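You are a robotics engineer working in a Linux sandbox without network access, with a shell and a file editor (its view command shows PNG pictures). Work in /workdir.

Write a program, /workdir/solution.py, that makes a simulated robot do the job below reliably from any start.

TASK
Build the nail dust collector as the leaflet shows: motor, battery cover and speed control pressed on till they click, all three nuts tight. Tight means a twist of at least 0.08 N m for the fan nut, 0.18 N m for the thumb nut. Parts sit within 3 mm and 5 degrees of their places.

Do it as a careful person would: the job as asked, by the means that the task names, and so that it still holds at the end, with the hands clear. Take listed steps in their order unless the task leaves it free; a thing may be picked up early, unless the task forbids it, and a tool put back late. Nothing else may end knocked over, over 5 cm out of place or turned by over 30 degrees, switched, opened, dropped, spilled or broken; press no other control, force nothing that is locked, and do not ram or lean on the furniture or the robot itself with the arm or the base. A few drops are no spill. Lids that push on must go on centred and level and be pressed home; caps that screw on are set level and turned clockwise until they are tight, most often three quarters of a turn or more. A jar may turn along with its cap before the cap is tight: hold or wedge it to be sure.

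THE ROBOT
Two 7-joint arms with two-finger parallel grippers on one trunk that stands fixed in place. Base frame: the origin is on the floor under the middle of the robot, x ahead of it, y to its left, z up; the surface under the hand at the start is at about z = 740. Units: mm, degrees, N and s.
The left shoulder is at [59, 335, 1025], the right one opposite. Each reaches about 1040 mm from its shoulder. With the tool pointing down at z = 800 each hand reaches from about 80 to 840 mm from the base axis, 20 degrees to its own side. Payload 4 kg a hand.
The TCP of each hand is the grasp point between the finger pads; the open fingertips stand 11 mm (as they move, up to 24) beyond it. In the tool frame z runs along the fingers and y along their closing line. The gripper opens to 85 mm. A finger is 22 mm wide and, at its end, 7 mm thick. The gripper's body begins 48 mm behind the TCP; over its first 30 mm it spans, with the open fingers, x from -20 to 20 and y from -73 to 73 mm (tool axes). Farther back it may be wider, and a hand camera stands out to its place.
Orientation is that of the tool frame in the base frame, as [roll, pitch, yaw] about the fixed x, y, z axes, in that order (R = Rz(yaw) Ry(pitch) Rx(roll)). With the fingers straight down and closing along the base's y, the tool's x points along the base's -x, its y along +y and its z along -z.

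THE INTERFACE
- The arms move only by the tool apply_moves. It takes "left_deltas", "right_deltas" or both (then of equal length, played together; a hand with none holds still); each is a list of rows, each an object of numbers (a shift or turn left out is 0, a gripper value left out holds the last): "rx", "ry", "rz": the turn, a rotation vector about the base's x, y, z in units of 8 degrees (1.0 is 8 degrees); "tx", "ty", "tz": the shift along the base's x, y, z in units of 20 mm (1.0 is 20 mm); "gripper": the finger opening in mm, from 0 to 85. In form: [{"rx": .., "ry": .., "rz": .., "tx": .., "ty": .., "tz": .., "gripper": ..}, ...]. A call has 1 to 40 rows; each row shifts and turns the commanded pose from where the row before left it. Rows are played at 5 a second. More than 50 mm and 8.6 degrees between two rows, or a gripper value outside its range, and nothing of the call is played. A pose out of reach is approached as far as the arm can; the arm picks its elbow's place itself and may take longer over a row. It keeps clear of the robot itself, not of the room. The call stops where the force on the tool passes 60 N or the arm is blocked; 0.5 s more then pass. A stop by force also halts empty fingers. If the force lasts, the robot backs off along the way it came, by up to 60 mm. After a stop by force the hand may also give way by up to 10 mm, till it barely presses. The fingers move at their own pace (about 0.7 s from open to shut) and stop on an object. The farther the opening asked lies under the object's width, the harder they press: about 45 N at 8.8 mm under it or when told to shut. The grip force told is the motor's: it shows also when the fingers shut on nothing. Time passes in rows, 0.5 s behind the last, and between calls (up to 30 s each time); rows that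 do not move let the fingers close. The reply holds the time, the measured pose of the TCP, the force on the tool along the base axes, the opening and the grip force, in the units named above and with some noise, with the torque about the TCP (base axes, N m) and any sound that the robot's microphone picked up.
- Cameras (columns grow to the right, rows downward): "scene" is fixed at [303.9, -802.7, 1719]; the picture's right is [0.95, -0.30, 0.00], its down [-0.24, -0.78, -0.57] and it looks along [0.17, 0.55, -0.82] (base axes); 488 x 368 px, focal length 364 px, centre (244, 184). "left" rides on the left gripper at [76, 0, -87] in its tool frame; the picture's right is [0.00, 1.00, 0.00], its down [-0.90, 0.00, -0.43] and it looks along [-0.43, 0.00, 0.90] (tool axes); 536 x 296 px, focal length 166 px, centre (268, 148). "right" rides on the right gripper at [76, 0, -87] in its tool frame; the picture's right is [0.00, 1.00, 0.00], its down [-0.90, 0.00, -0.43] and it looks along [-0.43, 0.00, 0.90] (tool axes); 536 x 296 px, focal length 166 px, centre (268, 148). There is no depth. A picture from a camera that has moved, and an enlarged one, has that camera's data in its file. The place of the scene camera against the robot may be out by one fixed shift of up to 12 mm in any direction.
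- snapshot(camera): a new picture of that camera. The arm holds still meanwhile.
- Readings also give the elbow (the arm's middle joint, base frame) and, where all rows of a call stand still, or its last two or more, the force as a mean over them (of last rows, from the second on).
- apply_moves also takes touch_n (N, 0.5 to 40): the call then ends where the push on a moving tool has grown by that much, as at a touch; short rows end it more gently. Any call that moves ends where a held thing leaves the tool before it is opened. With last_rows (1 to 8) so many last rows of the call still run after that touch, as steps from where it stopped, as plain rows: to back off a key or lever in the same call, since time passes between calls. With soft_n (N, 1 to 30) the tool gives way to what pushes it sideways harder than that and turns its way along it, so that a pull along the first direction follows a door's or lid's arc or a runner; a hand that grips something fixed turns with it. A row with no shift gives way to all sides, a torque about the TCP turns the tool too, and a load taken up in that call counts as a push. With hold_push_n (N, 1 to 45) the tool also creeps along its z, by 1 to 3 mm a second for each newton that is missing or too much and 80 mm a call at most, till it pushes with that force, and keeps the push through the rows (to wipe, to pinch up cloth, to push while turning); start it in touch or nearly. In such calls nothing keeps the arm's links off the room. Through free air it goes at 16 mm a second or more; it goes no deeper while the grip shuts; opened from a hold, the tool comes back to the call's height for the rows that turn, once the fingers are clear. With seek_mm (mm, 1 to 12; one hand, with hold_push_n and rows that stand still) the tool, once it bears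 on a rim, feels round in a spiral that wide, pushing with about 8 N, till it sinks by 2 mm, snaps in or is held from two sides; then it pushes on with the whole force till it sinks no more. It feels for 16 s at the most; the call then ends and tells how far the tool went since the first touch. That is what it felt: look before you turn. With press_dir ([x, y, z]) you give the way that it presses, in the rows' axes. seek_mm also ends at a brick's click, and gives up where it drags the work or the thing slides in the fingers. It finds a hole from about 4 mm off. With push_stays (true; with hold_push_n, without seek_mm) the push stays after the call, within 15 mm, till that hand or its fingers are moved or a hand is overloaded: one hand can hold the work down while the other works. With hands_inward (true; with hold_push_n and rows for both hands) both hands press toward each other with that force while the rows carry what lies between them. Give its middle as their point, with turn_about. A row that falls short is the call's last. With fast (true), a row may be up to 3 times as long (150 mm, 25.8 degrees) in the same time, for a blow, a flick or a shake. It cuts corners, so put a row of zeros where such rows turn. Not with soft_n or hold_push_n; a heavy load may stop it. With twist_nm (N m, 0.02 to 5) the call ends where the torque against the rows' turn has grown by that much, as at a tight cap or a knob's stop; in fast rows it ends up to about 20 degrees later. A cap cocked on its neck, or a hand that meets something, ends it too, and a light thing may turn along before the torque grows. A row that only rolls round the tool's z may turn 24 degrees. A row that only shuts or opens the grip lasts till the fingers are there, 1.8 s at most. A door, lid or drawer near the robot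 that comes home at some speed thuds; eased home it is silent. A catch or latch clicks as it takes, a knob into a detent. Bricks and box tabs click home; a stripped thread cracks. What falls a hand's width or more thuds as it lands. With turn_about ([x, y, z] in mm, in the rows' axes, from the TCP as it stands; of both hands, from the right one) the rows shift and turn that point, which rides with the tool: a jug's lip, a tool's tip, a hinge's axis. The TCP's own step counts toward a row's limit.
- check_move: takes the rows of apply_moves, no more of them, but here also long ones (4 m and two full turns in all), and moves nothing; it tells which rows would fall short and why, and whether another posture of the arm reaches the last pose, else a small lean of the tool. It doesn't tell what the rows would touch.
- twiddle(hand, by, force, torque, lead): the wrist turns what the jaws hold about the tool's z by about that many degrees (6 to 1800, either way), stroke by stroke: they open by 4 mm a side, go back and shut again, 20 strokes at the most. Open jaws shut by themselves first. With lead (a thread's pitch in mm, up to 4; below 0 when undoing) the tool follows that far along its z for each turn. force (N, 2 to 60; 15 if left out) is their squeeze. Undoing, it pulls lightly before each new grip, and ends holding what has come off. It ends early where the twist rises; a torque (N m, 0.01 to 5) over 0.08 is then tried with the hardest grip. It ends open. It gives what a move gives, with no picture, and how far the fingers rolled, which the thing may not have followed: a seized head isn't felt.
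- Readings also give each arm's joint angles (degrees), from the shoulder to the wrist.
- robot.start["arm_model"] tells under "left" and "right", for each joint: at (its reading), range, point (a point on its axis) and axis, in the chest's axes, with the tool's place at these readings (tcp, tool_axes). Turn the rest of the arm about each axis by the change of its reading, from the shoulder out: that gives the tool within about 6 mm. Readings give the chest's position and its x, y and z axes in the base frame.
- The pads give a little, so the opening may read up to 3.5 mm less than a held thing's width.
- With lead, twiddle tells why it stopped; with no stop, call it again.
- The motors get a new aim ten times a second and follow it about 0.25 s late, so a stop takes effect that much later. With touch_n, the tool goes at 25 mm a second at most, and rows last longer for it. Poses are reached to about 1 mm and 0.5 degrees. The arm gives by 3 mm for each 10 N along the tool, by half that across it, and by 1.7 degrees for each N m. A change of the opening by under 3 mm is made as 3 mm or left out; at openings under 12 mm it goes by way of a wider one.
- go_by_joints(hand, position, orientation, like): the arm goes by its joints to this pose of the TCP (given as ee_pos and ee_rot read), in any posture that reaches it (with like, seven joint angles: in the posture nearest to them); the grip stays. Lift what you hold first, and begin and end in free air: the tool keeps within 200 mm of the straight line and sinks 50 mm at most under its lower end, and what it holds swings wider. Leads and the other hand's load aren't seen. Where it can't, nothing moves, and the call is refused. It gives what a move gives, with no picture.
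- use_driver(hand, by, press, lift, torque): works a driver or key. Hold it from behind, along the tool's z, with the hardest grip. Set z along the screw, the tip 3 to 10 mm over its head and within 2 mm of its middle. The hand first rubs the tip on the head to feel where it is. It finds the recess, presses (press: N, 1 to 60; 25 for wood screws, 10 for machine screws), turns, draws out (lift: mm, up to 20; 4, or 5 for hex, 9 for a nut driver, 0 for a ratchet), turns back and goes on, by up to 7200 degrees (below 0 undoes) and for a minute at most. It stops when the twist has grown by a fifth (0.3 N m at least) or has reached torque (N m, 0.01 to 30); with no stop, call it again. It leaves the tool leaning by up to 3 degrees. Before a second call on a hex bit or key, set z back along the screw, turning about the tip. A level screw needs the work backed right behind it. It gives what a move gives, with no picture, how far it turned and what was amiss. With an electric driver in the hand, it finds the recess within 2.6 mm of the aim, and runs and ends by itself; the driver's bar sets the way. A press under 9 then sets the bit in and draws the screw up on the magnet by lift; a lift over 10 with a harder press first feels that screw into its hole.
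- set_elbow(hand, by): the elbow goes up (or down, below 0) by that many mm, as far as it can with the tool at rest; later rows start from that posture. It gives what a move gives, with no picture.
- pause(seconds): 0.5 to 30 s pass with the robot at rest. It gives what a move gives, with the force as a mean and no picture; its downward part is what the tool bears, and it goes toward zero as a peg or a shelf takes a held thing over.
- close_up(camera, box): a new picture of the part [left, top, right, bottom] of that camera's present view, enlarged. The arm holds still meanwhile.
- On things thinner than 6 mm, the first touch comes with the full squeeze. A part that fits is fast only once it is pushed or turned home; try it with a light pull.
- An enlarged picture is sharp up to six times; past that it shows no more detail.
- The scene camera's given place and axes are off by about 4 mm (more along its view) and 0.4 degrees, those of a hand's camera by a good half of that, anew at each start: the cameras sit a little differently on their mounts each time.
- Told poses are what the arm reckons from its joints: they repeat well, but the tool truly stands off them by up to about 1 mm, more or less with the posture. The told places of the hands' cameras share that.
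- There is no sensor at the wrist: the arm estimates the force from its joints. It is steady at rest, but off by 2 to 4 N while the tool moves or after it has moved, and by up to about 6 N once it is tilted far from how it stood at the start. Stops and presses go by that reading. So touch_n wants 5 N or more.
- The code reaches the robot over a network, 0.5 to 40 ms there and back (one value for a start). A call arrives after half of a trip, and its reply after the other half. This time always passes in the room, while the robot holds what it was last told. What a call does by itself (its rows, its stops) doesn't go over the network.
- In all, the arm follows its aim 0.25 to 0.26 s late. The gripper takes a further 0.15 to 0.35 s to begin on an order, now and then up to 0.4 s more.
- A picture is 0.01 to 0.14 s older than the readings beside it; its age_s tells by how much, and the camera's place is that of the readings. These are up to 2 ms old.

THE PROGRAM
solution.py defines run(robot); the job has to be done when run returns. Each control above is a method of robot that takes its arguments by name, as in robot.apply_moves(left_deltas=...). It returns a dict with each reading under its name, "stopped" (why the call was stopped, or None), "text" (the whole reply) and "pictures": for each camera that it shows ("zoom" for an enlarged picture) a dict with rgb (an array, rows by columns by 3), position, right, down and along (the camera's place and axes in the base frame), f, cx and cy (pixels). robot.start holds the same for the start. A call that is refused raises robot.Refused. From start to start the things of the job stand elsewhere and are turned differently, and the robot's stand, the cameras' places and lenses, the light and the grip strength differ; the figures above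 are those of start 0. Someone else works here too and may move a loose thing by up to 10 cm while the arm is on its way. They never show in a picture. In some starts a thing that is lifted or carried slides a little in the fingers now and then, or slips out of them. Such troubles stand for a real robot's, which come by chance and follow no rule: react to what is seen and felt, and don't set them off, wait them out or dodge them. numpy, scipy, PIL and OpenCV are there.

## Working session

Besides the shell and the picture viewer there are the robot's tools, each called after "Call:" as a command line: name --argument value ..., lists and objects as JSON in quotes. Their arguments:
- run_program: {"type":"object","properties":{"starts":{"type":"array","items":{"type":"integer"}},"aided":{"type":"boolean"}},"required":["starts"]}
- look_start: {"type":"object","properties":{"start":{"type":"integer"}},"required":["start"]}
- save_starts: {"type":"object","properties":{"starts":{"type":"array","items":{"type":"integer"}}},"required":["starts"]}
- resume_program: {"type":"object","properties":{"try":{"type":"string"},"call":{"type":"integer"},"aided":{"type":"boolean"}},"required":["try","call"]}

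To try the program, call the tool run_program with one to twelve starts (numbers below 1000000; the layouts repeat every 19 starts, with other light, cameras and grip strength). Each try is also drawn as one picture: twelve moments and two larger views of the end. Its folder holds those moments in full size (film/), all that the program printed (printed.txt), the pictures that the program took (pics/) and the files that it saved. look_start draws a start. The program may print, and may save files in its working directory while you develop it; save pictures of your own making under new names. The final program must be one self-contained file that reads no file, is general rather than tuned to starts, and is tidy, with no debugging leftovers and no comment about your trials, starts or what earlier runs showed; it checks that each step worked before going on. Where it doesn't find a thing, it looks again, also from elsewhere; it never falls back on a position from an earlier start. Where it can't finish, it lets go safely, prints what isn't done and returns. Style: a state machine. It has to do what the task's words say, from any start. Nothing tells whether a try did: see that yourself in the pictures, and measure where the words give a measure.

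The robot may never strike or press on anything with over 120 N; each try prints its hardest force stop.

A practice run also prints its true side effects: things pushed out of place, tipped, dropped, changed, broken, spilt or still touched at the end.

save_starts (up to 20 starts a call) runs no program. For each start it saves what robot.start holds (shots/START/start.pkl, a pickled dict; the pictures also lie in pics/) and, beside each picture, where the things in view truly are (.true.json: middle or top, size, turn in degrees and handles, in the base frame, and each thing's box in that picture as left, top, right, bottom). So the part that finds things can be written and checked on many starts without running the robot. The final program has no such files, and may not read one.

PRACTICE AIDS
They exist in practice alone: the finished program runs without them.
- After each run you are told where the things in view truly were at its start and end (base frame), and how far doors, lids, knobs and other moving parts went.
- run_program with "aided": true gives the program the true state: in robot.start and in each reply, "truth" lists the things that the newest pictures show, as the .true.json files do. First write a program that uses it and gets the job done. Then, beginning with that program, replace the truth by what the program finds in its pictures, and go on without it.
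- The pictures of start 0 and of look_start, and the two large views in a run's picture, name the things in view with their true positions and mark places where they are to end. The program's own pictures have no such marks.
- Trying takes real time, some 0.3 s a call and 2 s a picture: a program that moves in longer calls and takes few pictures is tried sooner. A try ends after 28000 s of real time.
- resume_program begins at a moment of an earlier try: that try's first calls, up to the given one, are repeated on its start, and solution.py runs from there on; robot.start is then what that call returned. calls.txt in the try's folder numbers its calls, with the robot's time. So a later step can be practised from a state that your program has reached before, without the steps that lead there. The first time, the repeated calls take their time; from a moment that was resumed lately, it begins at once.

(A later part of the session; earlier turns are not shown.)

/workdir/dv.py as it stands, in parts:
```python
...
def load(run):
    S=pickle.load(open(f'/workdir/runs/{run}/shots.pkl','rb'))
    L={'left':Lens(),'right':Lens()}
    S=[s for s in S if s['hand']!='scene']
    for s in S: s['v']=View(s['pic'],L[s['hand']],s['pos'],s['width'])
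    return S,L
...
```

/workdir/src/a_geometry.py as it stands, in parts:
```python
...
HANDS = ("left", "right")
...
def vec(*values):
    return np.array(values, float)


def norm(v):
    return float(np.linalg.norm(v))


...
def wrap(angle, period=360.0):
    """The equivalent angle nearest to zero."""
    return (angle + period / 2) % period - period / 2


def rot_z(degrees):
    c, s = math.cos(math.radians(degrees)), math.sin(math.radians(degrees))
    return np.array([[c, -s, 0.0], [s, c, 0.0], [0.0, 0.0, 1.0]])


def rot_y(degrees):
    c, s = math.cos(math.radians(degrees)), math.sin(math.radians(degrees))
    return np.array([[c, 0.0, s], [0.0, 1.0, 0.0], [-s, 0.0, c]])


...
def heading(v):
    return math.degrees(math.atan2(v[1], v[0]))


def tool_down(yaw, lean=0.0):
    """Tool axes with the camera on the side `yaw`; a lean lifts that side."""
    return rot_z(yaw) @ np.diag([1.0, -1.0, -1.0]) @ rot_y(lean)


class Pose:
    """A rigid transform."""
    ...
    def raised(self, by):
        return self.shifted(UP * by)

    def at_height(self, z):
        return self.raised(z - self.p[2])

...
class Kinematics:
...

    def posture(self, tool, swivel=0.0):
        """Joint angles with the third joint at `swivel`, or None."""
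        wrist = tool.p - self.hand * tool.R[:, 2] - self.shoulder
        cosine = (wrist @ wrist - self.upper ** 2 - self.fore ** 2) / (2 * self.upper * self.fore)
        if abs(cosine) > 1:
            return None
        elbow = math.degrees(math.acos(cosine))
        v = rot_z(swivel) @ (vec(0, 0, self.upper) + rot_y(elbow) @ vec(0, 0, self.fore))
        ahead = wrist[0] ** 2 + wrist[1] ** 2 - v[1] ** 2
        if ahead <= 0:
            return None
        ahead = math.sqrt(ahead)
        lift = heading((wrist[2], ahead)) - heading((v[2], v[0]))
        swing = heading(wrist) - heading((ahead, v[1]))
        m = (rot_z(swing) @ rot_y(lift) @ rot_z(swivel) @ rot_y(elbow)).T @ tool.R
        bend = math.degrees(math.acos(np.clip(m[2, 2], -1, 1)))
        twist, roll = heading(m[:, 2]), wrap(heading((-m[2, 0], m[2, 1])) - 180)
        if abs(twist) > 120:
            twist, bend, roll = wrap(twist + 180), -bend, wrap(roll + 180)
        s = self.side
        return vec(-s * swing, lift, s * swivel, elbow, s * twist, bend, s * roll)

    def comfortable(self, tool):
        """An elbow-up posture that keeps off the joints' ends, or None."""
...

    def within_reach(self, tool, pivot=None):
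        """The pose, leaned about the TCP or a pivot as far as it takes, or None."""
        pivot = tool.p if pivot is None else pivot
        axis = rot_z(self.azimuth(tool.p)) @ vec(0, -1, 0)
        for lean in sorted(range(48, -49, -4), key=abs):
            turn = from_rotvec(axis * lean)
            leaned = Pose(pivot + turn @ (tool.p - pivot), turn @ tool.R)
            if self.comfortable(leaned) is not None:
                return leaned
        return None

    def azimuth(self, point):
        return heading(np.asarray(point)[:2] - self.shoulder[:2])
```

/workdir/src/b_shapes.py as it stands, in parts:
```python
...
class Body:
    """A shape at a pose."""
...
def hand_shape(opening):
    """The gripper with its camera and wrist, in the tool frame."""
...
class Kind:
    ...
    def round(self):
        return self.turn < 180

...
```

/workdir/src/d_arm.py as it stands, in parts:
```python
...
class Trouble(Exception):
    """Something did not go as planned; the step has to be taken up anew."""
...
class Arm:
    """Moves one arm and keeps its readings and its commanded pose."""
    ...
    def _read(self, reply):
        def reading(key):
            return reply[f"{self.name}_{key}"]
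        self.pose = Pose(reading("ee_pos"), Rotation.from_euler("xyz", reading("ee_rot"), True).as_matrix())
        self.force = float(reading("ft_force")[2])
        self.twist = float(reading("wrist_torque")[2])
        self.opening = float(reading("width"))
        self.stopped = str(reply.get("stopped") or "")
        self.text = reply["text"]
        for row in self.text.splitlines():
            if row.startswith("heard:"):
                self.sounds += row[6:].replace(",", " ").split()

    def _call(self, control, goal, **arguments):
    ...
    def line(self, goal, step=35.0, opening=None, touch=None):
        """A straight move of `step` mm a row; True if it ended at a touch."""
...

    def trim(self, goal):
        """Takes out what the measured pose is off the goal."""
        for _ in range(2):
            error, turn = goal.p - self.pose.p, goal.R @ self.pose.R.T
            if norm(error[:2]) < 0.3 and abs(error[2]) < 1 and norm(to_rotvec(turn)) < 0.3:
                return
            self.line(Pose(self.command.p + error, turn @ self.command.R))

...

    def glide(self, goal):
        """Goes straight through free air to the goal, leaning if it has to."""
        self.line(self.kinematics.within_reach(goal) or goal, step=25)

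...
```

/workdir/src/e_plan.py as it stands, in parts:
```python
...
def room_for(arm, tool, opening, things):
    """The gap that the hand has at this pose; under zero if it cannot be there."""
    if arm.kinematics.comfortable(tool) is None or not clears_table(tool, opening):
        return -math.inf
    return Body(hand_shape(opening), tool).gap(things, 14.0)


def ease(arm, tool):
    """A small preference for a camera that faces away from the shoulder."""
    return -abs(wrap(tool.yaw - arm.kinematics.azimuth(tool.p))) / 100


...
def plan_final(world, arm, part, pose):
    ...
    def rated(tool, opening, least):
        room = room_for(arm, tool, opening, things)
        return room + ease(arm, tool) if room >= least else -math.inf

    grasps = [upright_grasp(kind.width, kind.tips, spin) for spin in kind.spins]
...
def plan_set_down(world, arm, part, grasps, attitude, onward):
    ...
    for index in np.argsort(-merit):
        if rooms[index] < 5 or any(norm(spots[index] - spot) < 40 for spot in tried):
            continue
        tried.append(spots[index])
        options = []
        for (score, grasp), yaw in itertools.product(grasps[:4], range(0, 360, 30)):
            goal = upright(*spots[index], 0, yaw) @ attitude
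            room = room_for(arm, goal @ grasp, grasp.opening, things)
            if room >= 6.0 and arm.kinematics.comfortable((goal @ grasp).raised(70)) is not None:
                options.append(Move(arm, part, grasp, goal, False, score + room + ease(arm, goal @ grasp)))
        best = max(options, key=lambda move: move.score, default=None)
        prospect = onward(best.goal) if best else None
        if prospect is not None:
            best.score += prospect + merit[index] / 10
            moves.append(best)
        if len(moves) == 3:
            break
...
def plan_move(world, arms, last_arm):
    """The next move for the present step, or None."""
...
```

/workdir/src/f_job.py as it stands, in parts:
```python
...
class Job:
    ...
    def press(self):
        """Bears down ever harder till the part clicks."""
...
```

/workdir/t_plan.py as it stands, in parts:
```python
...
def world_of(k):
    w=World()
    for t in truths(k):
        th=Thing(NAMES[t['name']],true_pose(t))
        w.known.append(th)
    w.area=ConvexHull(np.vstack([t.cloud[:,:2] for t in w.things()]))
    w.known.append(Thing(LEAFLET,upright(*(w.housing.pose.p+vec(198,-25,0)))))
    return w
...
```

```bash
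cd /workdir
python3 - <<'EOF'
def sub(path, old, new):
    s=open(path).read(); assert s.count(old)==1,(path,old,s.count(old)); open(path,'w').write(s.replace(old,new))
s=open('src/a_geometry.py').read()
a=s.index('    def posture(self, tool'); b=s.index('    def within_reach')
s=s[:a]+'''    def tool(self, q):
        """The tool's pose at these joint angles."""
        s = self.side
        upper = rot_z(-s * q[0]) @ rot_y(q[1]) @ rot_z(s * q[2])
        fore = upper @ rot_y(q[3])
        R = fore @ rot_z(s * q[4]) @ rot_y(q[5]) @ rot_z(s * q[6] + 180)
        return Pose(self.shoulder + upper[:, 2] * self.upper + fore[:, 2] * self.fore + R[:, 2] * self.hand, R)

    def postures(self, tool, third_joint=0.0):
        """Elbow-up joint angles for this pose that keep off the joints' ends."""
        wrist = tool.p - self.hand * tool.R[:, 2] - self.shoulder
        cosine = (wrist @ wrist - self.upper ** 2 - self.fore ** 2) / (2 * self.upper * self.fore)
        elbow, s = math.degrees(math.acos(np.clip(cosine, -1, 1))), self.side
        if not 19 < elbow < self.limits[3, 1] - 1:
            return
        for swivel in s * third_joint + vec(0, 20, -20, 40, -40):
            v = rot_z(swivel) @ (vec(0, 0, self.upper) + rot_y(elbow) @ vec(0, 0, self.fore))
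            ahead = wrist[0] ** 2 + wrist[1] ** 2 - v[1] ** 2
            if ahead <= 0:
                continue
            lift = heading((wrist[2], math.sqrt(ahead))) - heading((v[2], v[0]))
            swing = heading(wrist) - heading((math.sqrt(ahead), v[1]))
            m = (rot_z(swing) @ rot_y(lift) @ rot_z(swivel) @ rot_y(elbow)).T @ tool.R
            bend = math.degrees(math.acos(np.clip(m[2, 2], -1, 1)))
            twist, roll = heading(m[:, 2]), heading((-m[2, 0], m[2, 1])) - 180
            for flip in (0, 180):
                q = wrap(vec(-s * swing, lift, s * swivel, elbow, s * twist + flip,
                             -bend if flip else bend, s * roll + flip))
                if abs(q[4]) < 125 and np.all(np.abs(q) < self.limits[:, 1] - (8, 8, 8, 0, 8, 4, 10)):
                    yield q

    def reaches(self, tool):
        return next(self.postures(tool), None) is not None

    def nearest(self, tool, q, third_joint=0.0):
        """The posture for this pose that takes the least wrist motion from q."""
        return min(self.postures(tool, third_joint), default=None,
                   key=lambda other: norm((other - q)[4:6]) + 3 * abs(other[2] - third_joint))

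    def path(self, start, end, splits=3):
        """Postures up to `end` between which the tool keeps near a straight line."""
        tools = [self.tool(q) for q in np.linspace(start, end, 9)]
        points = np.array([tool.p for tool in tools])
        chord = np.linspace(points[0], points[-1], 25)
        stray = np.linalg.norm(points[:, None] - chord, axis=2).min(1).max()
        if splits and (stray > 90 or points[:, 2].min() < chord[:, 2].min() - 12):
            halfway, pose = (start + end) / 2, self.within_reach(Pose(chord[12], tools[4].R))
            middle = self.nearest(pose, halfway, halfway[2]) if pose else None
            if middle is not None:
                return self.path(start, middle, splits - 1) + self.path(middle, end, splits - 1)
        return [end]

'''+s[b:]
s=s.replace("if self.comfortable(leaned) is not None:","if self.reaches(leaned):")
open('src/a_geometry.py','w').write(s)
sub('src/e_plan.py','if arm.kinematics.comfortable(tool) is None or','if not arm.kinematics.reaches(tool) or')
sub('src/e_plan.py','arm.kinematics.comfortable((goal @ grasp).raised(70)) is not None','arm.kinematics.reaches((goal @ grasp).raised(70))')
sub('src/e_plan.py','''    """A small preference for a camera that faces away from the shoulder."""
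    return -abs(wrap(tool.yaw - arm.kinematics.azimuth(tool.p))) / 100
''','''    """A preference for an elbow that is not folded up and a wrist that is not wound round."""
    q = next(arm.kinematics.postures(tool))
    return -max(q[3] - 115, 0) / 4 - abs(q[4]) / 60 - abs(q[6]) / 100
''')
sub('src/e_plan.py','''        room = room_for(arm, tool, opening, things)
        return room + ease(arm, tool) if room >= least else -math.inf
''','''        room = room_for(arm, tool, opening, things)
        return room + ease(arm, tool) if room >= least else -math.inf
''')
s=open('src/d_arm.py').read()
a=s.index('    def trim(self'); b=s.index('    def glide')
s=s[:a]+'''    def creep(self, goal):
        """A short, slow way down that also takes out what the hand stands off its commanded pose."""
        aside = (self.command.p - self.pose.p) * vec(1, 1, 0)
        self.line(Pose(goal.p + aside, goal.R @ self.pose.R.T @ self.command.R), step=4)

    def jump(self, goal):
        """Goes through free air by the joints to the goal, leaning if it has to."""
        goal = self.kinematics.within_reach(goal)
        if goal is None:
            raise Trouble("a pose was out of reach")
        *between, last = self.kinematics.path(self.joints, self.kinematics.nearest(goal, self.joints))
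        for tool, q in [(self.kinematics.tool(q), q) for q in between] + [(goal, last)]:
            angles = Rotation.from_matrix(tool.R).as_euler("xyz", True)
            self._call(self.robot.go_by_joints, tool, hand=self.name, position=tool.p.tolist(),
                       orientation=angles.tolist(), like=q.tolist())

'''+s[b:]
s=s.replace('''        self.force = float(reading("ft_force")[2])
        self.twist = float(reading("wrist_torque")[2])
''','''        self.joints = vec(*reading("joint angles"))
        self.force = float(reading("ft_force")[2])
''')
open('src/d_arm.py','w').write(s)
EOF
cat > t_fk.py <<'EOF'
from t_plan import *
def rate(K,qa,qb):
    path=K.path(qa,qb); T=[K.tool(q) for a,b in zip([qa]+path,path) for q in np.linspace(a,b,12)]
    low=[Body(hand_shape(40),t).bottom for t in T]
    return '%d seg sink %.0f lean %.0f'%(len(path),min(low[0],low[-1])-min(low),max(180-t.tilt for t in T))
if __name__=='__main__':
  for k in map(int,sys.argv[1:]):
    r=R(); r.start=pickle.load(open(f'shots/{k}/start.pkl','rb')); arms=[Arm(r,h) for h in HANDS]
    w=world_of(k); last=None
    park=lambda K: next(K.postures(Pose((300,math.copysign(480,K.shoulder[1]),1000),tool_down(0))))
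    if k<3: print([rate(a.kinematics,a.joints,park(a.kinematics)) for a in arms], norm(arms[0].kinematics.tool(arms[0].joints).p-arms[0].pose.p))
    while True:
        m=plan_move(w,arms,last); last=m.arm; K=m.arm.kinematics
        if m.final: break
        A=K.within_reach((m.part.pose@m.grasp).at_height(897)); B=K.within_reach((m.goal@m.grasp).at_height(897))
        q0=park(K); qa=K.nearest(A,q0); qb=K.nearest(B,qa); qc=K.nearest(K.within_reach(Pose(B.p,tool_down(K.azimuth(B.p)))),qb)
        print(k,m.arm.name[0],qa.round(),qb.round(),rate(K,q0,qa),'|',rate(K,qa,qb),'|',rate(K,qb,qc)); m.part.pose=m.goal
EOF
(python3 t_fk.py 0 1 2 3 4 5 6 7 8 9 > /tmp/p1.txt 2>&1 &  python3 t_fk.py 10 11 12 13 14 15 16 17 18 > /tmp/p2.txt 2>&1; wait; cat /tmp/p1.txt /tmp/p2.txt | sed 's/\. / /g; s/  */ /g')
```

```text
['1 seg sink 4 lean 6', '1 seg sink 0 lean 4'] 10.32065195533896
0 l [ 13 59 0 52 -43 61 -92.] [ 19 64 0 38 -18 111 -27.] 2 seg sink 0 lean 40 | 2 seg sink 6 lean 40 | 1 seg sink 10 lean 37
0 l [ 51 30 0 121 88 37 -136.] [66 49 0 76 35 86 41.] 2 seg sink 0 lean 45 | 1 seg sink 1 lean 51 | 2 seg sink 8 lean 45
['1 seg sink 0 lean 2', '1 seg sink 0 lean 2'] 6.433779141777461
1 l [-22 64 0 39 -11 113 -16.] [ 1 64 0 45 24 112 -152.] 1 seg sink 0 lean 36 | 2 seg sink 13 lean 47 | 2 seg sink 12 lean 47
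['1 seg sink 0 lean 3', '2 seg sink 0 lean 0'] 8.078859320958236
2 l [-15 53 0 65 0 102 0.] [-23 46 -20 92 -7 90 155.] 1 seg sink 0 lean 40 | 1 seg sink 20 lean 50 | 2 seg sink 15 lean 50
3 l [ 56 29 0 97 0 54 -25.] [ 13 23 0 108 0 49 -12.] 2 seg sink 0 lean 0 | 1 seg sink 0 lean 0 | 1 seg sink 0 lean 0
3 l [ -0 57 -20 61 5 107 163.] [10 43 0 91 -7 90 -7.] 1 seg sink 0 lean 45 | 1 seg sink 14 lean 46 | 1 seg sink 10 lean 45
4 l [ 16 69 0 25 -33 72 -75.] [ 22 62 0 40 -15 108 -0.] 2 seg sink 0 lean 36 | 2 seg sink 5 lean 36 | 1 seg sink 5 lean 33
4 r [63 43 0 90 58 56 60.] [ 56 65 0 39 25 110 -146.] 2 seg sink 0 lean 45 | 1 seg sink 9 lean 46 | 2 seg sink 10 lean 42
5 r [ 8 67 0 28 -30 78 53.] [ 41 40 0 85 -18 29 -1.] 2 seg sink 0 lean 31 | 1 seg sink 4 lean 31 | 1 seg sink 5 lean 29
5 l [ 7 63 0 46 -26 109 144.] [ 8 53 0 68 -26 97 -32.] 1 seg sink 0 lean 45 | 1 seg sink 12 lean 45 | 2 seg sink 7 lean 45
6 l [ 61 35 0 110 53 61 41.] [ 11 52 0 71 -28 94 146.] 1 seg sink 0 lean 45 | 3 seg sink 15 lean 45 | 2 seg sink 13 lean 45
7 l [ -4 43 0 86 -26 84 -31.] [ 1 58 0 61 -24 105 152.] 1 seg sink 0 lean 40 | 1 seg sink 12 lean 50 | 2 seg sink 14 lean 50
8 r [ 33 51 0 72 -23 96 152.] [72 45 0 86 32 84 34.] 2 seg sink 0 lean 45 | 2 seg sink 19 lean 45 | 2 seg sink 8 lean 45
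9 l [56 40 0 85 28 71 20.] [ -6 44 0 118 -63 72 163.] 2 seg sink 0 lean 29 | 3 seg sink 11 lean 65 | 2 seg sink 20 lean 65
10 l [ 76 46 0 85 36 81 -141.] [59 48 0 78 22 93 25.] 2 seg sink 0 lean 45 | 1 seg sink 14 lean 45 | 2 seg sink 6 lean 45
11 r [ 55 47 0 63 0 70 -73.] [ 52 59 0 38 0 83 -10.] 2 seg sink 0 lean 0 | 1 seg sink 0 lean 0 | 1 seg sink 0 lean 0
11 l [ -1 47 0 77 -25 89 -33.] [ 2 56 0 65 -24 103 153.] 1 seg sink 0 lean 40 | 1 seg sink 13 lean 50 | 2 seg sink 15 lean 50
12 l [-16 25 0 131 -87 41 146.] [ 3 59 0 54 -24 105 -31.] 1 seg sink 0 lean 45 | 1 seg sink 1 lean 54 | 2 seg sink 6 lean 45
13 l [ 22 63 0 35 11 109 47.] [ -3 60 0 66 -36 103 146.] 2 seg sink 0 lean 30 | 2 seg sink 11 lean 60 | 2 seg sink 18 lean 60
14 r [ 65 70 0 21 22 109 50.] [ 59 50 0 90 122 30 -141.] 2 seg sink 0 lean 30 | 2 seg sink 18 lean 70 | 3 seg sink 13 lean 65
15 r [ 52 34 0 94 -32 43 -99.] [ 71 47 0 106 -54 -47 23.] 2 seg sink 0 lean 25 | 3 seg sink 13 lean 65 | 4 seg sink 15 lean 65
16 l [ 70 32 0 116 48 63 34.] [ 6 56 -20 65 -1 103 156.] 1 seg sink 0 lean 45 | 2 seg sink 22 lean 45 | 2 seg sink 13 lean 45
17 r [51 37 0 85 16 49 49.] [59 39 0 81 18 61 12.] 2 seg sink 0 lean 16 | 1 seg sink 1 lean 16 | 1 seg sink 1 lean 16
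17 r [ 31 30 0 119 -94 33 135.] [ 69 64 0 44 34 102 49.] 1 seg sink 0 lean 45 | 3 seg sink 18 lean 51 | 2 seg sink 8 lean 45
18 r [ 48 57 0 46 2 101 4.] [ 78 46 0 111 90 63 -155.] 2 seg sink 0 lean 25 | 3 seg sink 14 lean 67 | 3 seg sink 16 lean 65
```

```bash
cd /workdir && ls && cat build.sh && wc -l src/*.py && cat src/a_geometry.py src/b_shapes.py
```

```text
build.sh
devfit.py
dv.py
fith.py
last.sh
lg.sh
lib0.py
mont.py
pics
runs
sh.py
shots
showstarts.py
solution.py
src
start0
t1.py
t_cal.py
t_fk.py
t_p2.py
t_parts.py
t_plan.py
t_t2.py
t_t3.py
t_t4.py
t_tune.py
t_v.py
v
#!/bin/bash
# build.sh dev|standin|final [extra python line]
cd /workdir/src
CORE="a_geometry.py b_shapes.py c_vision.py"
[ -f c2_detect.py ] && [ $1 != standin ] && CORE="$CORE c2_detect.py"
CORE="$CORE d_arm.py e_plan.py f_job.py"
case $1 in
 final) cat $CORE > ../solution.py;;
 dev) cat $CORE dev_truth.py dev_shim.py dev_job.py > ../solution.py;;
 standin) cat $CORE dev_truth.py dev_shim.py dev_job.py dev_standin.py > ../solution.py;;
esac
[ -n "$2" ] && echo "$2" >> ../solution.py
cd ..; python3 -c "import ast;ast.parse(open('solution.py').read())" && python3 -c "import solution" && wc -l solution.py; python3 -m pyflakes solution.py 2>/dev/null
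  189 src/a_core.py
  189 src/a_geometry.py
  346 src/b_shapes.py
  209 src/c_vision.py
  163 src/d_arm.py
   79 src/dev_bot.py
   56 src/dev_job.py
   24 src/dev_put.py
   50 src/dev_shim.py
   23 src/dev_standin.py
    7 src/dev_truth.py
  248 src/e_plan.py
  371 src/f_job.py
 1954 total
"""Builds the nail dust collector with two arms and their hand cameras.

Every thing on the table has a small solid model. The models are fitted to the
edges in the hand cameras' pictures, which tells where a part lies, how it sits
in the fingers and where the housing stands. A state machine takes the parts in
the leaflet's order through finding, grasping, placing, fastening and checking.
Units are mm, degrees, N and N m, in the robot's base frame.
"""

import enum
import functools
import itertools
import math
from dataclasses import dataclass

import cv2
import numpy as np
from scipy.spatial import ConvexHull
from scipy.spatial.transform import Rotation

HANDS = ("left", "right")
UP = np.array([0.0, 0.0, 1.0])
TABLE = 740.0


# ----------------------------------------------------------------------------
# Geometry
# ----------------------------------------------------------------------------

def vec(*values):
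    return np.array(values, float)


def norm(v):
    return float(np.linalg.norm(v))


def unit(v):
    return v / np.maximum(np.linalg.norm(v, axis=-1, keepdims=True), 1e-9)


def wrap(angle, period=360.0):
    """The equivalent angle nearest to zero."""
    return (angle + period / 2) % period - period / 2


def rot_z(degrees):
    c, s = math.cos(math.radians(degrees)), math.sin(math.radians(degrees))
    return np.array([[c, -s, 0.0], [s, c, 0.0], [0.0, 0.0, 1.0]])


def rot_y(degrees):
    c, s = math.cos(math.radians(degrees)), math.sin(math.radians(degrees))
    return np.array([[c, 0.0, s], [0.0, 1.0, 0.0], [-s, 0.0, c]])


def from_rotvec(degrees):
    return Rotation.from_rotvec(degrees, degrees=True).as_matrix()


def to_rotvec(matrix):
    return Rotation.from_matrix(matrix).as_rotvec(degrees=True)


def heading(v):
    return math.degrees(math.atan2(v[1], v[0]))


def tool_down(yaw, lean=0.0):
    """Tool axes with the camera on the side `yaw`; a lean lifts that side."""
    return rot_z(yaw) @ np.diag([1.0, -1.0, -1.0]) @ rot_y(lean)


class Pose:
    """A rigid transform."""

    def __init__(self, p=(0.0, 0.0, 0.0), R=None):
        self.p = np.array(p, float)
        self.R = np.eye(3) if R is None else np.array(R, float)

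    def __matmul__(self, other):
        return Pose(self.p + self.R @ other.p, self.R @ other.R)

    def __call__(self, points):
        return np.asarray(points, float) @ self.R.T + self.p

    def inverse(self):
        return Pose(-self.R.T @ self.p, self.R.T)

    def shifted(self, by):
        return Pose(self.p + by, self.R)

    def raised(self, by):
        return self.shifted(UP * by)

    def at_height(self, z):
        return self.raised(z - self.p[2])

    @property
    def yaw(self):
        return heading(self.R[:, 0])

    @property
    def tilt(self):
        return math.degrees(math.acos(np.clip(self.R[2, 2], -1, 1)))


def upright(x, y, z, yaw=0.0):
    return Pose((x, y, z), rot_z(yaw))


class Kinematics:
    """Closed-form postures of one arm, close enough to choose among them."""

    def __init__(self, start, hand):
        model = start["arm_model"][hand]
        points = np.array(model["point"], float)
        self.shoulder = vec(*points[0][:2], points[1][2]) + start["chest position"]
        self.upper = norm(points[3] - points[1])
        self.fore = norm(points[5] - points[3])
        self.hand = norm(np.array(model["tcp"]) - points[5])
        self.limits = np.array(model["range"], float)
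        self.side = -float(np.sign(model["axis"][0][2]))

    def tool(self, q):
        """The tool's pose at these joint angles."""
        s = self.side
        upper = rot_z(-s * q[0]) @ rot_y(q[1]) @ rot_z(s * q[2])
        fore = upper @ rot_y(q[3])
        R = fore @ rot_z(s * q[4]) @ rot_y(q[5]) @ rot_z(s * q[6] + 180)
        return Pose(self.shoulder + upper[:, 2] * self.upper + fore[:, 2] * self.fore + R[:, 2] * self.hand, R)

    def postures(self, tool, third_joint=0.0):
        """Elbow-up joint angles for this pose that keep off the joints' ends."""
        wrist = tool.p - self.hand * tool.R[:, 2] - self.shoulder
        cosine = (wrist @ wrist - self.upper ** 2 - self.fore ** 2) / (2 * self.upper * self.fore)
        elbow, s = math.degrees(math.acos(np.clip(cosine, -1, 1))), self.side
        if not 19 < elbow < self.limits[3, 1] - 1:
            return
        for swivel in s * third_joint + vec(0, 20, -20, 40, -40):
            v = rot_z(swivel) @ (vec(0, 0, self.upper) + rot_y(elbow) @ vec(0, 0, self.fore))
            ahead = wrist[0] ** 2 + wrist[1] ** 2 - v[1] ** 2
            if ahead <= 0:
                continue
            lift = heading((wrist[2], math.sqrt(ahead))) - heading((v[2], v[0]))
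            swing = heading(wrist) - heading((math.sqrt(ahead), v[1]))
            m = (rot_z(swing) @ rot_y(lift) @ rot_z(swivel) @ rot_y(elbow)).T @ tool.R
            bend = math.degrees(math.acos(np.clip(m[2, 2], -1, 1)))
            twist, roll = heading(m[:, 2]), heading((-m[2, 0], m[2, 1])) - 180
            for flip in (0, 180):
                q = wrap(vec(-s * swing, lift, s * swivel, elbow, s * twist + flip,
                             -bend if flip else bend, s * roll + flip))
                if abs(q[4]) < 125 and np.all(np.abs(q) < self.limits[:, 1] - (8, 8, 8, 0, 8, 4, 10)):
                    yield q

    def reaches(self, tool):
        return next(self.postures(tool), None) is not None

    def nearest(self, tool, q, third_joint=0.0):
        """The posture for this pose that takes the least wrist motion from q."""
        return min(self.postures(tool, third_joint), default=None,
                   key=lambda other: norm((other - q)[4:6]) + 3 * abs(other[2] - third_joint))

    def path(self, start, end, splits=3):
        """Postures up to `end` between which the tool keeps near a straight line."""
        tools = [self.tool(q) for q in np.linspace(start, end, 9)]
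        points = np.array([tool.p for tool in tools])
        chord = np.linspace(points[0], points[-1], 25)
        stray = np.linalg.norm(points[:, None] - chord, axis=2).min(1).max()
        if splits and (stray > 90 or points[:, 2].min() < chord[:, 2].min() - 12):
            halfway, pose = (start + end) / 2, self.within_reach(Pose(chord[12], tools[4].R))
            middle = self.nearest(pose, halfway, halfway[2]) if pose else None
            if middle is not None:
                return self.path(start, middle, splits - 1) + self.path(middle, end, splits - 1)
        return [end]

    def within_reach(self, tool, pivot=None):
        """The pose, leaned about the TCP or a pivot as far as it takes, or None."""
        pivot = tool.p if pivot is None else pivot
        axis = rot_z(self.azimuth(tool.p)) @ vec(0, -1, 0)
        for lean in sorted(range(48, -49, -4), key=abs):
            turn = from_rotvec(axis * lean)
            leaned = Pose(pivot + turn @ (tool.p - pivot), turn @ tool.R)
            if self.reaches(leaned):
                return leaned
        return None

    def azimuth(self, point):
        return heading(np.asarray(point)[:2] - self.shoulder[:2])


# ----------------------------------------------------------------------------
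# Solid models
# ----------------------------------------------------------------------------

def spaced(a, b, spacing):
    """Evenly spaced points between a and b, the ends left out."""
    count = max(1, round(norm(b - a) / spacing))
    return a + (b - a) * ((np.arange(count) + 0.5) / count)[:, None]


def ring(radius, count, centre=(0.0, 0.0)):
    angles = np.arange(count) * 2 * np.pi / count
    return np.column_stack([np.cos(angles), np.sin(angles)]) * radius + centre


def rectangle(half_x, half_y, centre=(0.0, 0.0)):
    return vec((1, 1), (-1, 1), (-1, -1), (1, -1)) * (half_x, half_y) + centre


def level(outline, z):
    return np.column_stack([outline, np.full(len(outline), z)])


class Shape:
    """Convex blocks, which collide and hide things, and the edges a camera sees.

    An edge point with a radius stands for the outline of a rounded surface,
    which lies that far beside it as seen from the camera.
    """

    def __init__(self, spacing=2.5):
        self.spacing = spacing
        self.blocks, self.opaque, self.corners = [], [], []
        self.cloud = np.zeros((0, 3))
        self.edges = np.zeros((0, 7))

    def block(self, *layers, opaque=True):
        """The convex solid through these outlines, given with their heights."""
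        outlines = [level(outline, z) for outline, z in layers]
        corners = np.vstack(outlines)
        self.blocks.append(np.unique(ConvexHull(corners).equations.round(5), axis=0))
        self.corners.append(corners)
        if opaque:
            self.opaque.append(self.blocks[-1])
        rims = [pair for o in outlines for pair in zip(o, np.roll(o, 1, 0))]
        posts = [pair for a, b in zip(outlines, outlines[1:]) for pair in zip(a, b)]
        between = [spaced(a, b, 8) for a, b in rims + posts if norm(b - a) > 8]
        self.cloud = np.vstack([self.cloud, corners, *between])
        return self

    def prism(self, outline, bottom, top, opaque=True):
        return self.block((outline, bottom), (outline, top), opaque=opaque)

    def _add_edges(self, points, tangents, radius):
        tangents = np.broadcast_to(tangents, points.shape)
        rows = np.column_stack([points, tangents, np.full(len(points), radius)])
        self.edges = np.vstack([self.edges, rows])
        return self

    def line(self, a, b, radius=0.0):
        a, b = vec(*a), vec(*b)
        for side in {radius, -radius}:
            self._add_edges(spaced(a, b, self.spacing), unit(b - a), side)
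        return self

    def loop(self, outline, z, corner=1.0, radius=0.0):
        """The sides of a level polygon, short of its rounded corners."""
        points = level(outline, z)
        for a, b in zip(points, np.roll(points, -1, 0)):
            inset = unit(b - a) * corner
            self.line(a + inset, b - inset, radius)
        return self

    def circle(self, radius, z, centre=(0.0, 0.0)):
        count = max(14, round(2 * np.pi * radius / self.spacing))
        tangents = level(ring(1, count), 0) @ rot_z(90).T
        return self._add_edges(level(ring(radius, count, centre), z), tangents, 0.0)

    def cylinder(self, radius, bottom, top, centre=(0.0, 0.0)):
        """A round block with the outlines of its sides."""
        self.prism(ring(radius, 16, centre), bottom, top)
        return self.line((*centre, bottom + 1), (*centre, top - 1), radius)

    def radius(self):
        return float(np.linalg.norm(self.cloud, axis=1).max())

    def distance(self, points):
        """How far the points are from the solid at least."""
        return np.min([(points @ b[:, :3].T + b[:, 3]).max(1) for b in self.blocks], 0)

    def hides(self, points, eye, grow):
        """Whether the solid, grown by that much, lies between points and eye."""
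        hidden = np.zeros(len(points), bool)
        for planes in self.opaque:
            near = points @ planes[:, :3].T + planes[:, 3] - grow
            far = planes[:, :3] @ eye + planes[:, 3] - grow
            with np.errstate(divide="ignore", invalid="ignore"):
                crossing = near / (near - far)
            enter = np.where(near > 0, np.where(far > 0, 2.0, crossing), 0.0).max(1)
            leave = np.where((near <= 0) & (far > 0), crossing, 1.0).min(1)
            hidden |= enter < leave
        return hidden


@dataclass(eq=False)
class Body:
    """A shape at a pose."""
    shape: Shape
    pose: Pose

    @property
    def cloud(self):
        return self.pose(self.shape.cloud)

    def could_hide(self, points, eye):
        rays, middle = points - eye, self.pose.p - eye
        along = np.clip(rays @ middle / np.sum(rays * rays, 1), 0, 1)
        return np.linalg.norm(rays * along[:, None] - middle, axis=1).min() < self.shape.radius + 2

    @property
    def bottom(self):
        return float(self.cloud[:, 2].min())

    @property
    def top(self):
        return float(self.cloud[:, 2].max())

    def hides(self, points, eye, grow):
        local = self.pose.inverse()
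        return self.shape.hides(local(points), local(eye), grow)

    def gap(self, others, enough=25.0):
        """The least distance to these bodies, counted up to `enough`."""
        cloud, gap = self.cloud, enough
        for other in others:
            near = cloud[np.linalg.norm(cloud - other.pose.p, axis=1) < other.shape.radius + gap]
            if len(near):
                gap = min(gap, other.shape.distance(other.pose.inverse()(near)).min(),
                          self.shape.distance(self.pose.inverse()(other.cloud)).min())
        return float(gap)


def fingertip(opening):
    """How far the fingertips stand beyond the TCP; they swing on a linkage."""
    sideways = 37.6 - (85 - opening) / 2
    return 11 + 13 * (math.sqrt(57.15 ** 2 - sideways ** 2) - 43.04) / 14.1


@functools.lru_cache(maxsize=None)
def hand_shape(opening):
    """The gripper with its camera and wrist, in the tool frame."""
    shape, tip, half = Shape(), fingertip(opening), opening / 2
    for side in (1, -1):
        def section(half_x, inner, outer):
            return rectangle(half_x, (outer - inner) / 2, (0, side * (half + (inner + outer) / 2)))
        shape.block((section(11, 0, 7), tip), (section(11, 0, 14), tip - 35))
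        shape.block((section(14, 0, 14), tip - 35), (section(19, 0, 32), tip - 45),
                    (section(19, 0, 32), -48))
    shape.prism(rectangle(20, 61 + opening / 7), -78, -48)
    shape.prism(ring(46, 8), -310, -78)
    return shape.prism(rectangle(33, 28, (70, 0)), -130, -86, opaque=False)


def housing_shape():
    """Origin under the chamber's middle, x to the back, the deck toward -y."""
    shape = Shape(5.0)
    for side in (1, -1):
        shape.prism(rectangle(3.2, 86, (side * 71.8, 0)), 0, 83)
        shape.prism(rectangle(75, 8.1, (0, side * 77.9)), 0, 83)
        shape.prism(ring(2.7, 6, (0, side * 78)), 83, 96.5).circle(2.2, 96.5, (0, side * 78))
        shape.prism(ring(3, 6, (-102, side * 50)), 52, 62.5).circle(2.8, 62.5, (-102, side * 50))
    shape.prism(rectangle(75, 86), 0, 6)
    shape.prism(rectangle(75, 35, (0, -121)), 0, 42)
    shape.prism(rectangle(25, 86, (-100, 0)), 0, 52)
    shape.prism(rectangle(37.3, 13.25, (24, -124)), 42, 48)
    shape.loop(rectangle(75, 86), 82.6, 8).loop(rectangle(68.6, 69.8), 82.6, 4)
    shape.line((-66, -156, 41.6), (66, -156, 41.6))
    shape.line((-125, -77, 51.6), (-125, 77, 51.6))
    for side in (1, -1):
        shape.line((side * 75, -147, 41.6), (side * 75, -94, 41.6))
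        shape.line((-116, side * 86, 51.6), (-83, side * 86, 51.6))
    shape.loop(rectangle(37.3, 13.25, (24, -124)), 47.6, 3)
    for x in (0, 24, 48):
        shape.circle(9.4, 47.4, (x, -124))
    return shape


def motor_shape():
    shape = Shape().cylinder(18, 0, 18).cylinder(2.8, 18, 43)
    return shape.circle(18, 1).circle(17.4, 18).circle(13.9, 18).circle(2.8, 42.6)


def fan_shape():
    shape = Shape().cylinder(14.8, 0, 16.8).prism(ring(55, 14), 0, 7.3, opaque=False)
    for blade in range(7):
        corners = vec((22, 6.2, 7), (52.6, 14.3, 7.3), (52.9, -16.2, 0.9), (22, -8.7, 0.5))
        corners = corners @ rot_z(blade * 360 / 7).T
        for a, b in zip(corners, corners[1:]):
            shape.line(a, b)
    return shape.circle(14.8, 16.8).circle(4.3, 16.8)


def nut_shape(height, foot_radius):
    shape = Shape(2.0).cylinder(12.5, 0, height)
    return shape.circle(12.35, height).circle(3.5, height).circle(foot_radius, 0.2)


def battery_shape():
    return Shape().cylinder(9, 0, 64).circle(9, 63).circle(7, 63.9).circle(9, 0.9)


def box_shape(half_x, half_y, height):
    outline = rectangle(half_x, half_y)
    return Shape(3.0).prism(outline, 0, height).loop(outline, height, 4).loop(outline, 0, 4)


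def knob_shape():
    return Shape(2.0).cylinder(12, 0, 16.4).circle(11.3, 16.4).circle(12, 0.2)


def filter_shape():
    frame, tab = rectangle(34, 67.5), rectangle(15.8, 3)
    shape = Shape(4.0).prism(frame, 0, 13.5).prism(tab, 13.5, 24.5)
    for side in (1, -1):
        shape.loop(rectangle(31, 30.7, (0, side * 33.7)), 13.5, 2)
    return shape.loop(frame, 13.5, 3).loop(frame, 0.2, 3).loop(tab, 24.5)


def grille_shape():
    plate, tab = rectangle(86, 75), rectangle(15.8, 3)
    shape = Shape(4.0).prism(plate, 0, 2.9).prism(tab, 2.9, 15.2).loop(plate, 2.9, 8).loop(tab, 15.2)
    return shape.circle(3.4, 2.9, (78, 0)).circle(3.4, 2.9, (-78, 0))


def pad_shape():
    shape = Shape(3.0).block((rectangle(75, 22), 0), (rectangle(75, 22), 15),
                             (rectangle(72, 19), 25), (rectangle(63, 10), 31))
    shape.line((-62, 0, 15), (62, 0, 15), 22.2)
    for side in (1, -1):
        shape.line((side * 53, -10, 15), (side * 53, 10, 15), 22.2)
    return shape.loop(rectangle(75, 22), 1.5, 12)


def rack_shape():
    shape = box_shape(58, 20, 21.8)
    for x in (-38, 0, 38):
        shape.circle(10, 21.8, (x, 0))
    return shape


def leaflet_shape():
    """The slope of the leaflet's board, origin at the middle of its lower edge."""
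    return Shape().block((rectangle(97, 210, (97, 0)), 0), (rectangle(5, 210, (189, 0)), 265))


@dataclass(eq=False)
class Kind:
    """A sort of thing, which looks the same again when turned by `turn`.

    The fingers close on its `width` along its y axis, `tips` above its foot.
    Where that cannot be done, a `stem` gives another width and height.
    """
    name: str
    shape: Shape
    colours: tuple
    turn: float = 180.0
    width: float = 0.0
    tips: float = 0.0
    stem: tuple = ()

    @property
    def round(self):
        return self.turn < 180

    @property
    def spins(self):
        """The turns about its axis in which it may be gripped or put in."""
        return range(0, 360, 15 if self.round else 180)


class Thing(Body):
    """A thing of some kind at a pose."""

    def __init__(self, kind, pose):
        super().__init__(kind.shape, pose)
        self.kind = kind

    def play(self, shift, turn):
        """The freedom of a thing that rests on a level surface."""
        if abs(self.pose.R[2, 2]) > 0.7:
            return shift, shift, 0, 0, 0, turn if self.kind.turn else 0
        standing = np.argmax(np.abs(self.pose.R[2]))
        return (*np.where(np.arange(3) == standing, 0, shift), *np.where(np.arange(3) == standing, turn, 0))


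HOUSING = Kind("housing", housing_shape(), ("grey",), 360)
RACK = Kind("battery rack", rack_shape(), ("wood",))
LEAFLET = Kind("leaflet", leaflet_shape(), ("grey",), 360)
MOTOR = Kind("fan motor", motor_shape(), ("grey", "black"), 0, 36, 8, (5.6, 26))
FAN = Kind("fan wheel", fan_shape(), ("black",), 360 / 7, 30, 9)
FAN_NUT = Kind("fan nut", nut_shape(11, 12.5), ("red",), 0, 25, 2.5)
BATTERY = Kind("battery", battery_shape(), ("blue",), 0, 18, 51)
COVER = Kind("battery cover", box_shape(41, 17, 33), ("pink",), 180, 34, 15)
KNOB = Kind("speed control", knob_shape(), ("black",), 0, 24, 4)
FILTER = Kind("filter", filter_shape(), ("teal",), 180, 6, 15.5)
GRILLE = Kind("grille", grille_shape(), ("grey",), 180, 6, 5)
THUMB_NUT = Kind("thumb nut", nut_shape(11.6, 11.7), ("gold",), 0, 25, 2.5)
PAD = Kind("wrist pad", pad_shape(), ("pink",), 180, 42, 24)


@dataclass(eq=False)
class Step:
    """One part's place in the housing.

    Above that place its foot meets what guides it at `entry` and comes to
    `rest`. There it is let go, pressed till it clicks or screwed down. A part
    that `sinks` is let go above its place, where the fingers cannot follow it.
    """
    kind: Kind
    place: Pose
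    entry: float
    rest: float = 0.0
    clicks: bool = False
    screws: bool = False
    sinks: bool = False


STEPS = (
    Step(MOTOR, upright(0, 0, 6), 6, 1.4, clicks=True),
    Step(FAN, upright(0, 0, 24), 26),
    Step(FAN_NUT, upright(0, 0, 41), 9, 6.5, screws=True),
    Step(BATTERY, upright(48, -124, 5), 43),
    Step(BATTERY, upright(24, -124, 5), 43),
    Step(BATTERY, upright(0, -124, 5), 43),
    Step(COVER, upright(24, -124, 42), 28, 5.5, clicks=True),
    Step(KNOB, upright(-47, -124, 42), 10, 1.3, clicks=True),
    Step(FILTER, upright(0, 34.7, 56, 90), 27),
    Step(FILTER, upright(0, -34.7, 56, 90), 27),
    Step(GRILLE, upright(0, 0, 83, 90), 14),
    Step(THUMB_NUT, upright(0, 78, 86), 11, 6.4, screws=True),
    Step(THUMB_NUT, upright(0, -78, 86), 11, 6.4, screws=True),
    Step(PAD, upright(-102, 0, 52, 90), 12, 12, sinks=True),
)
```

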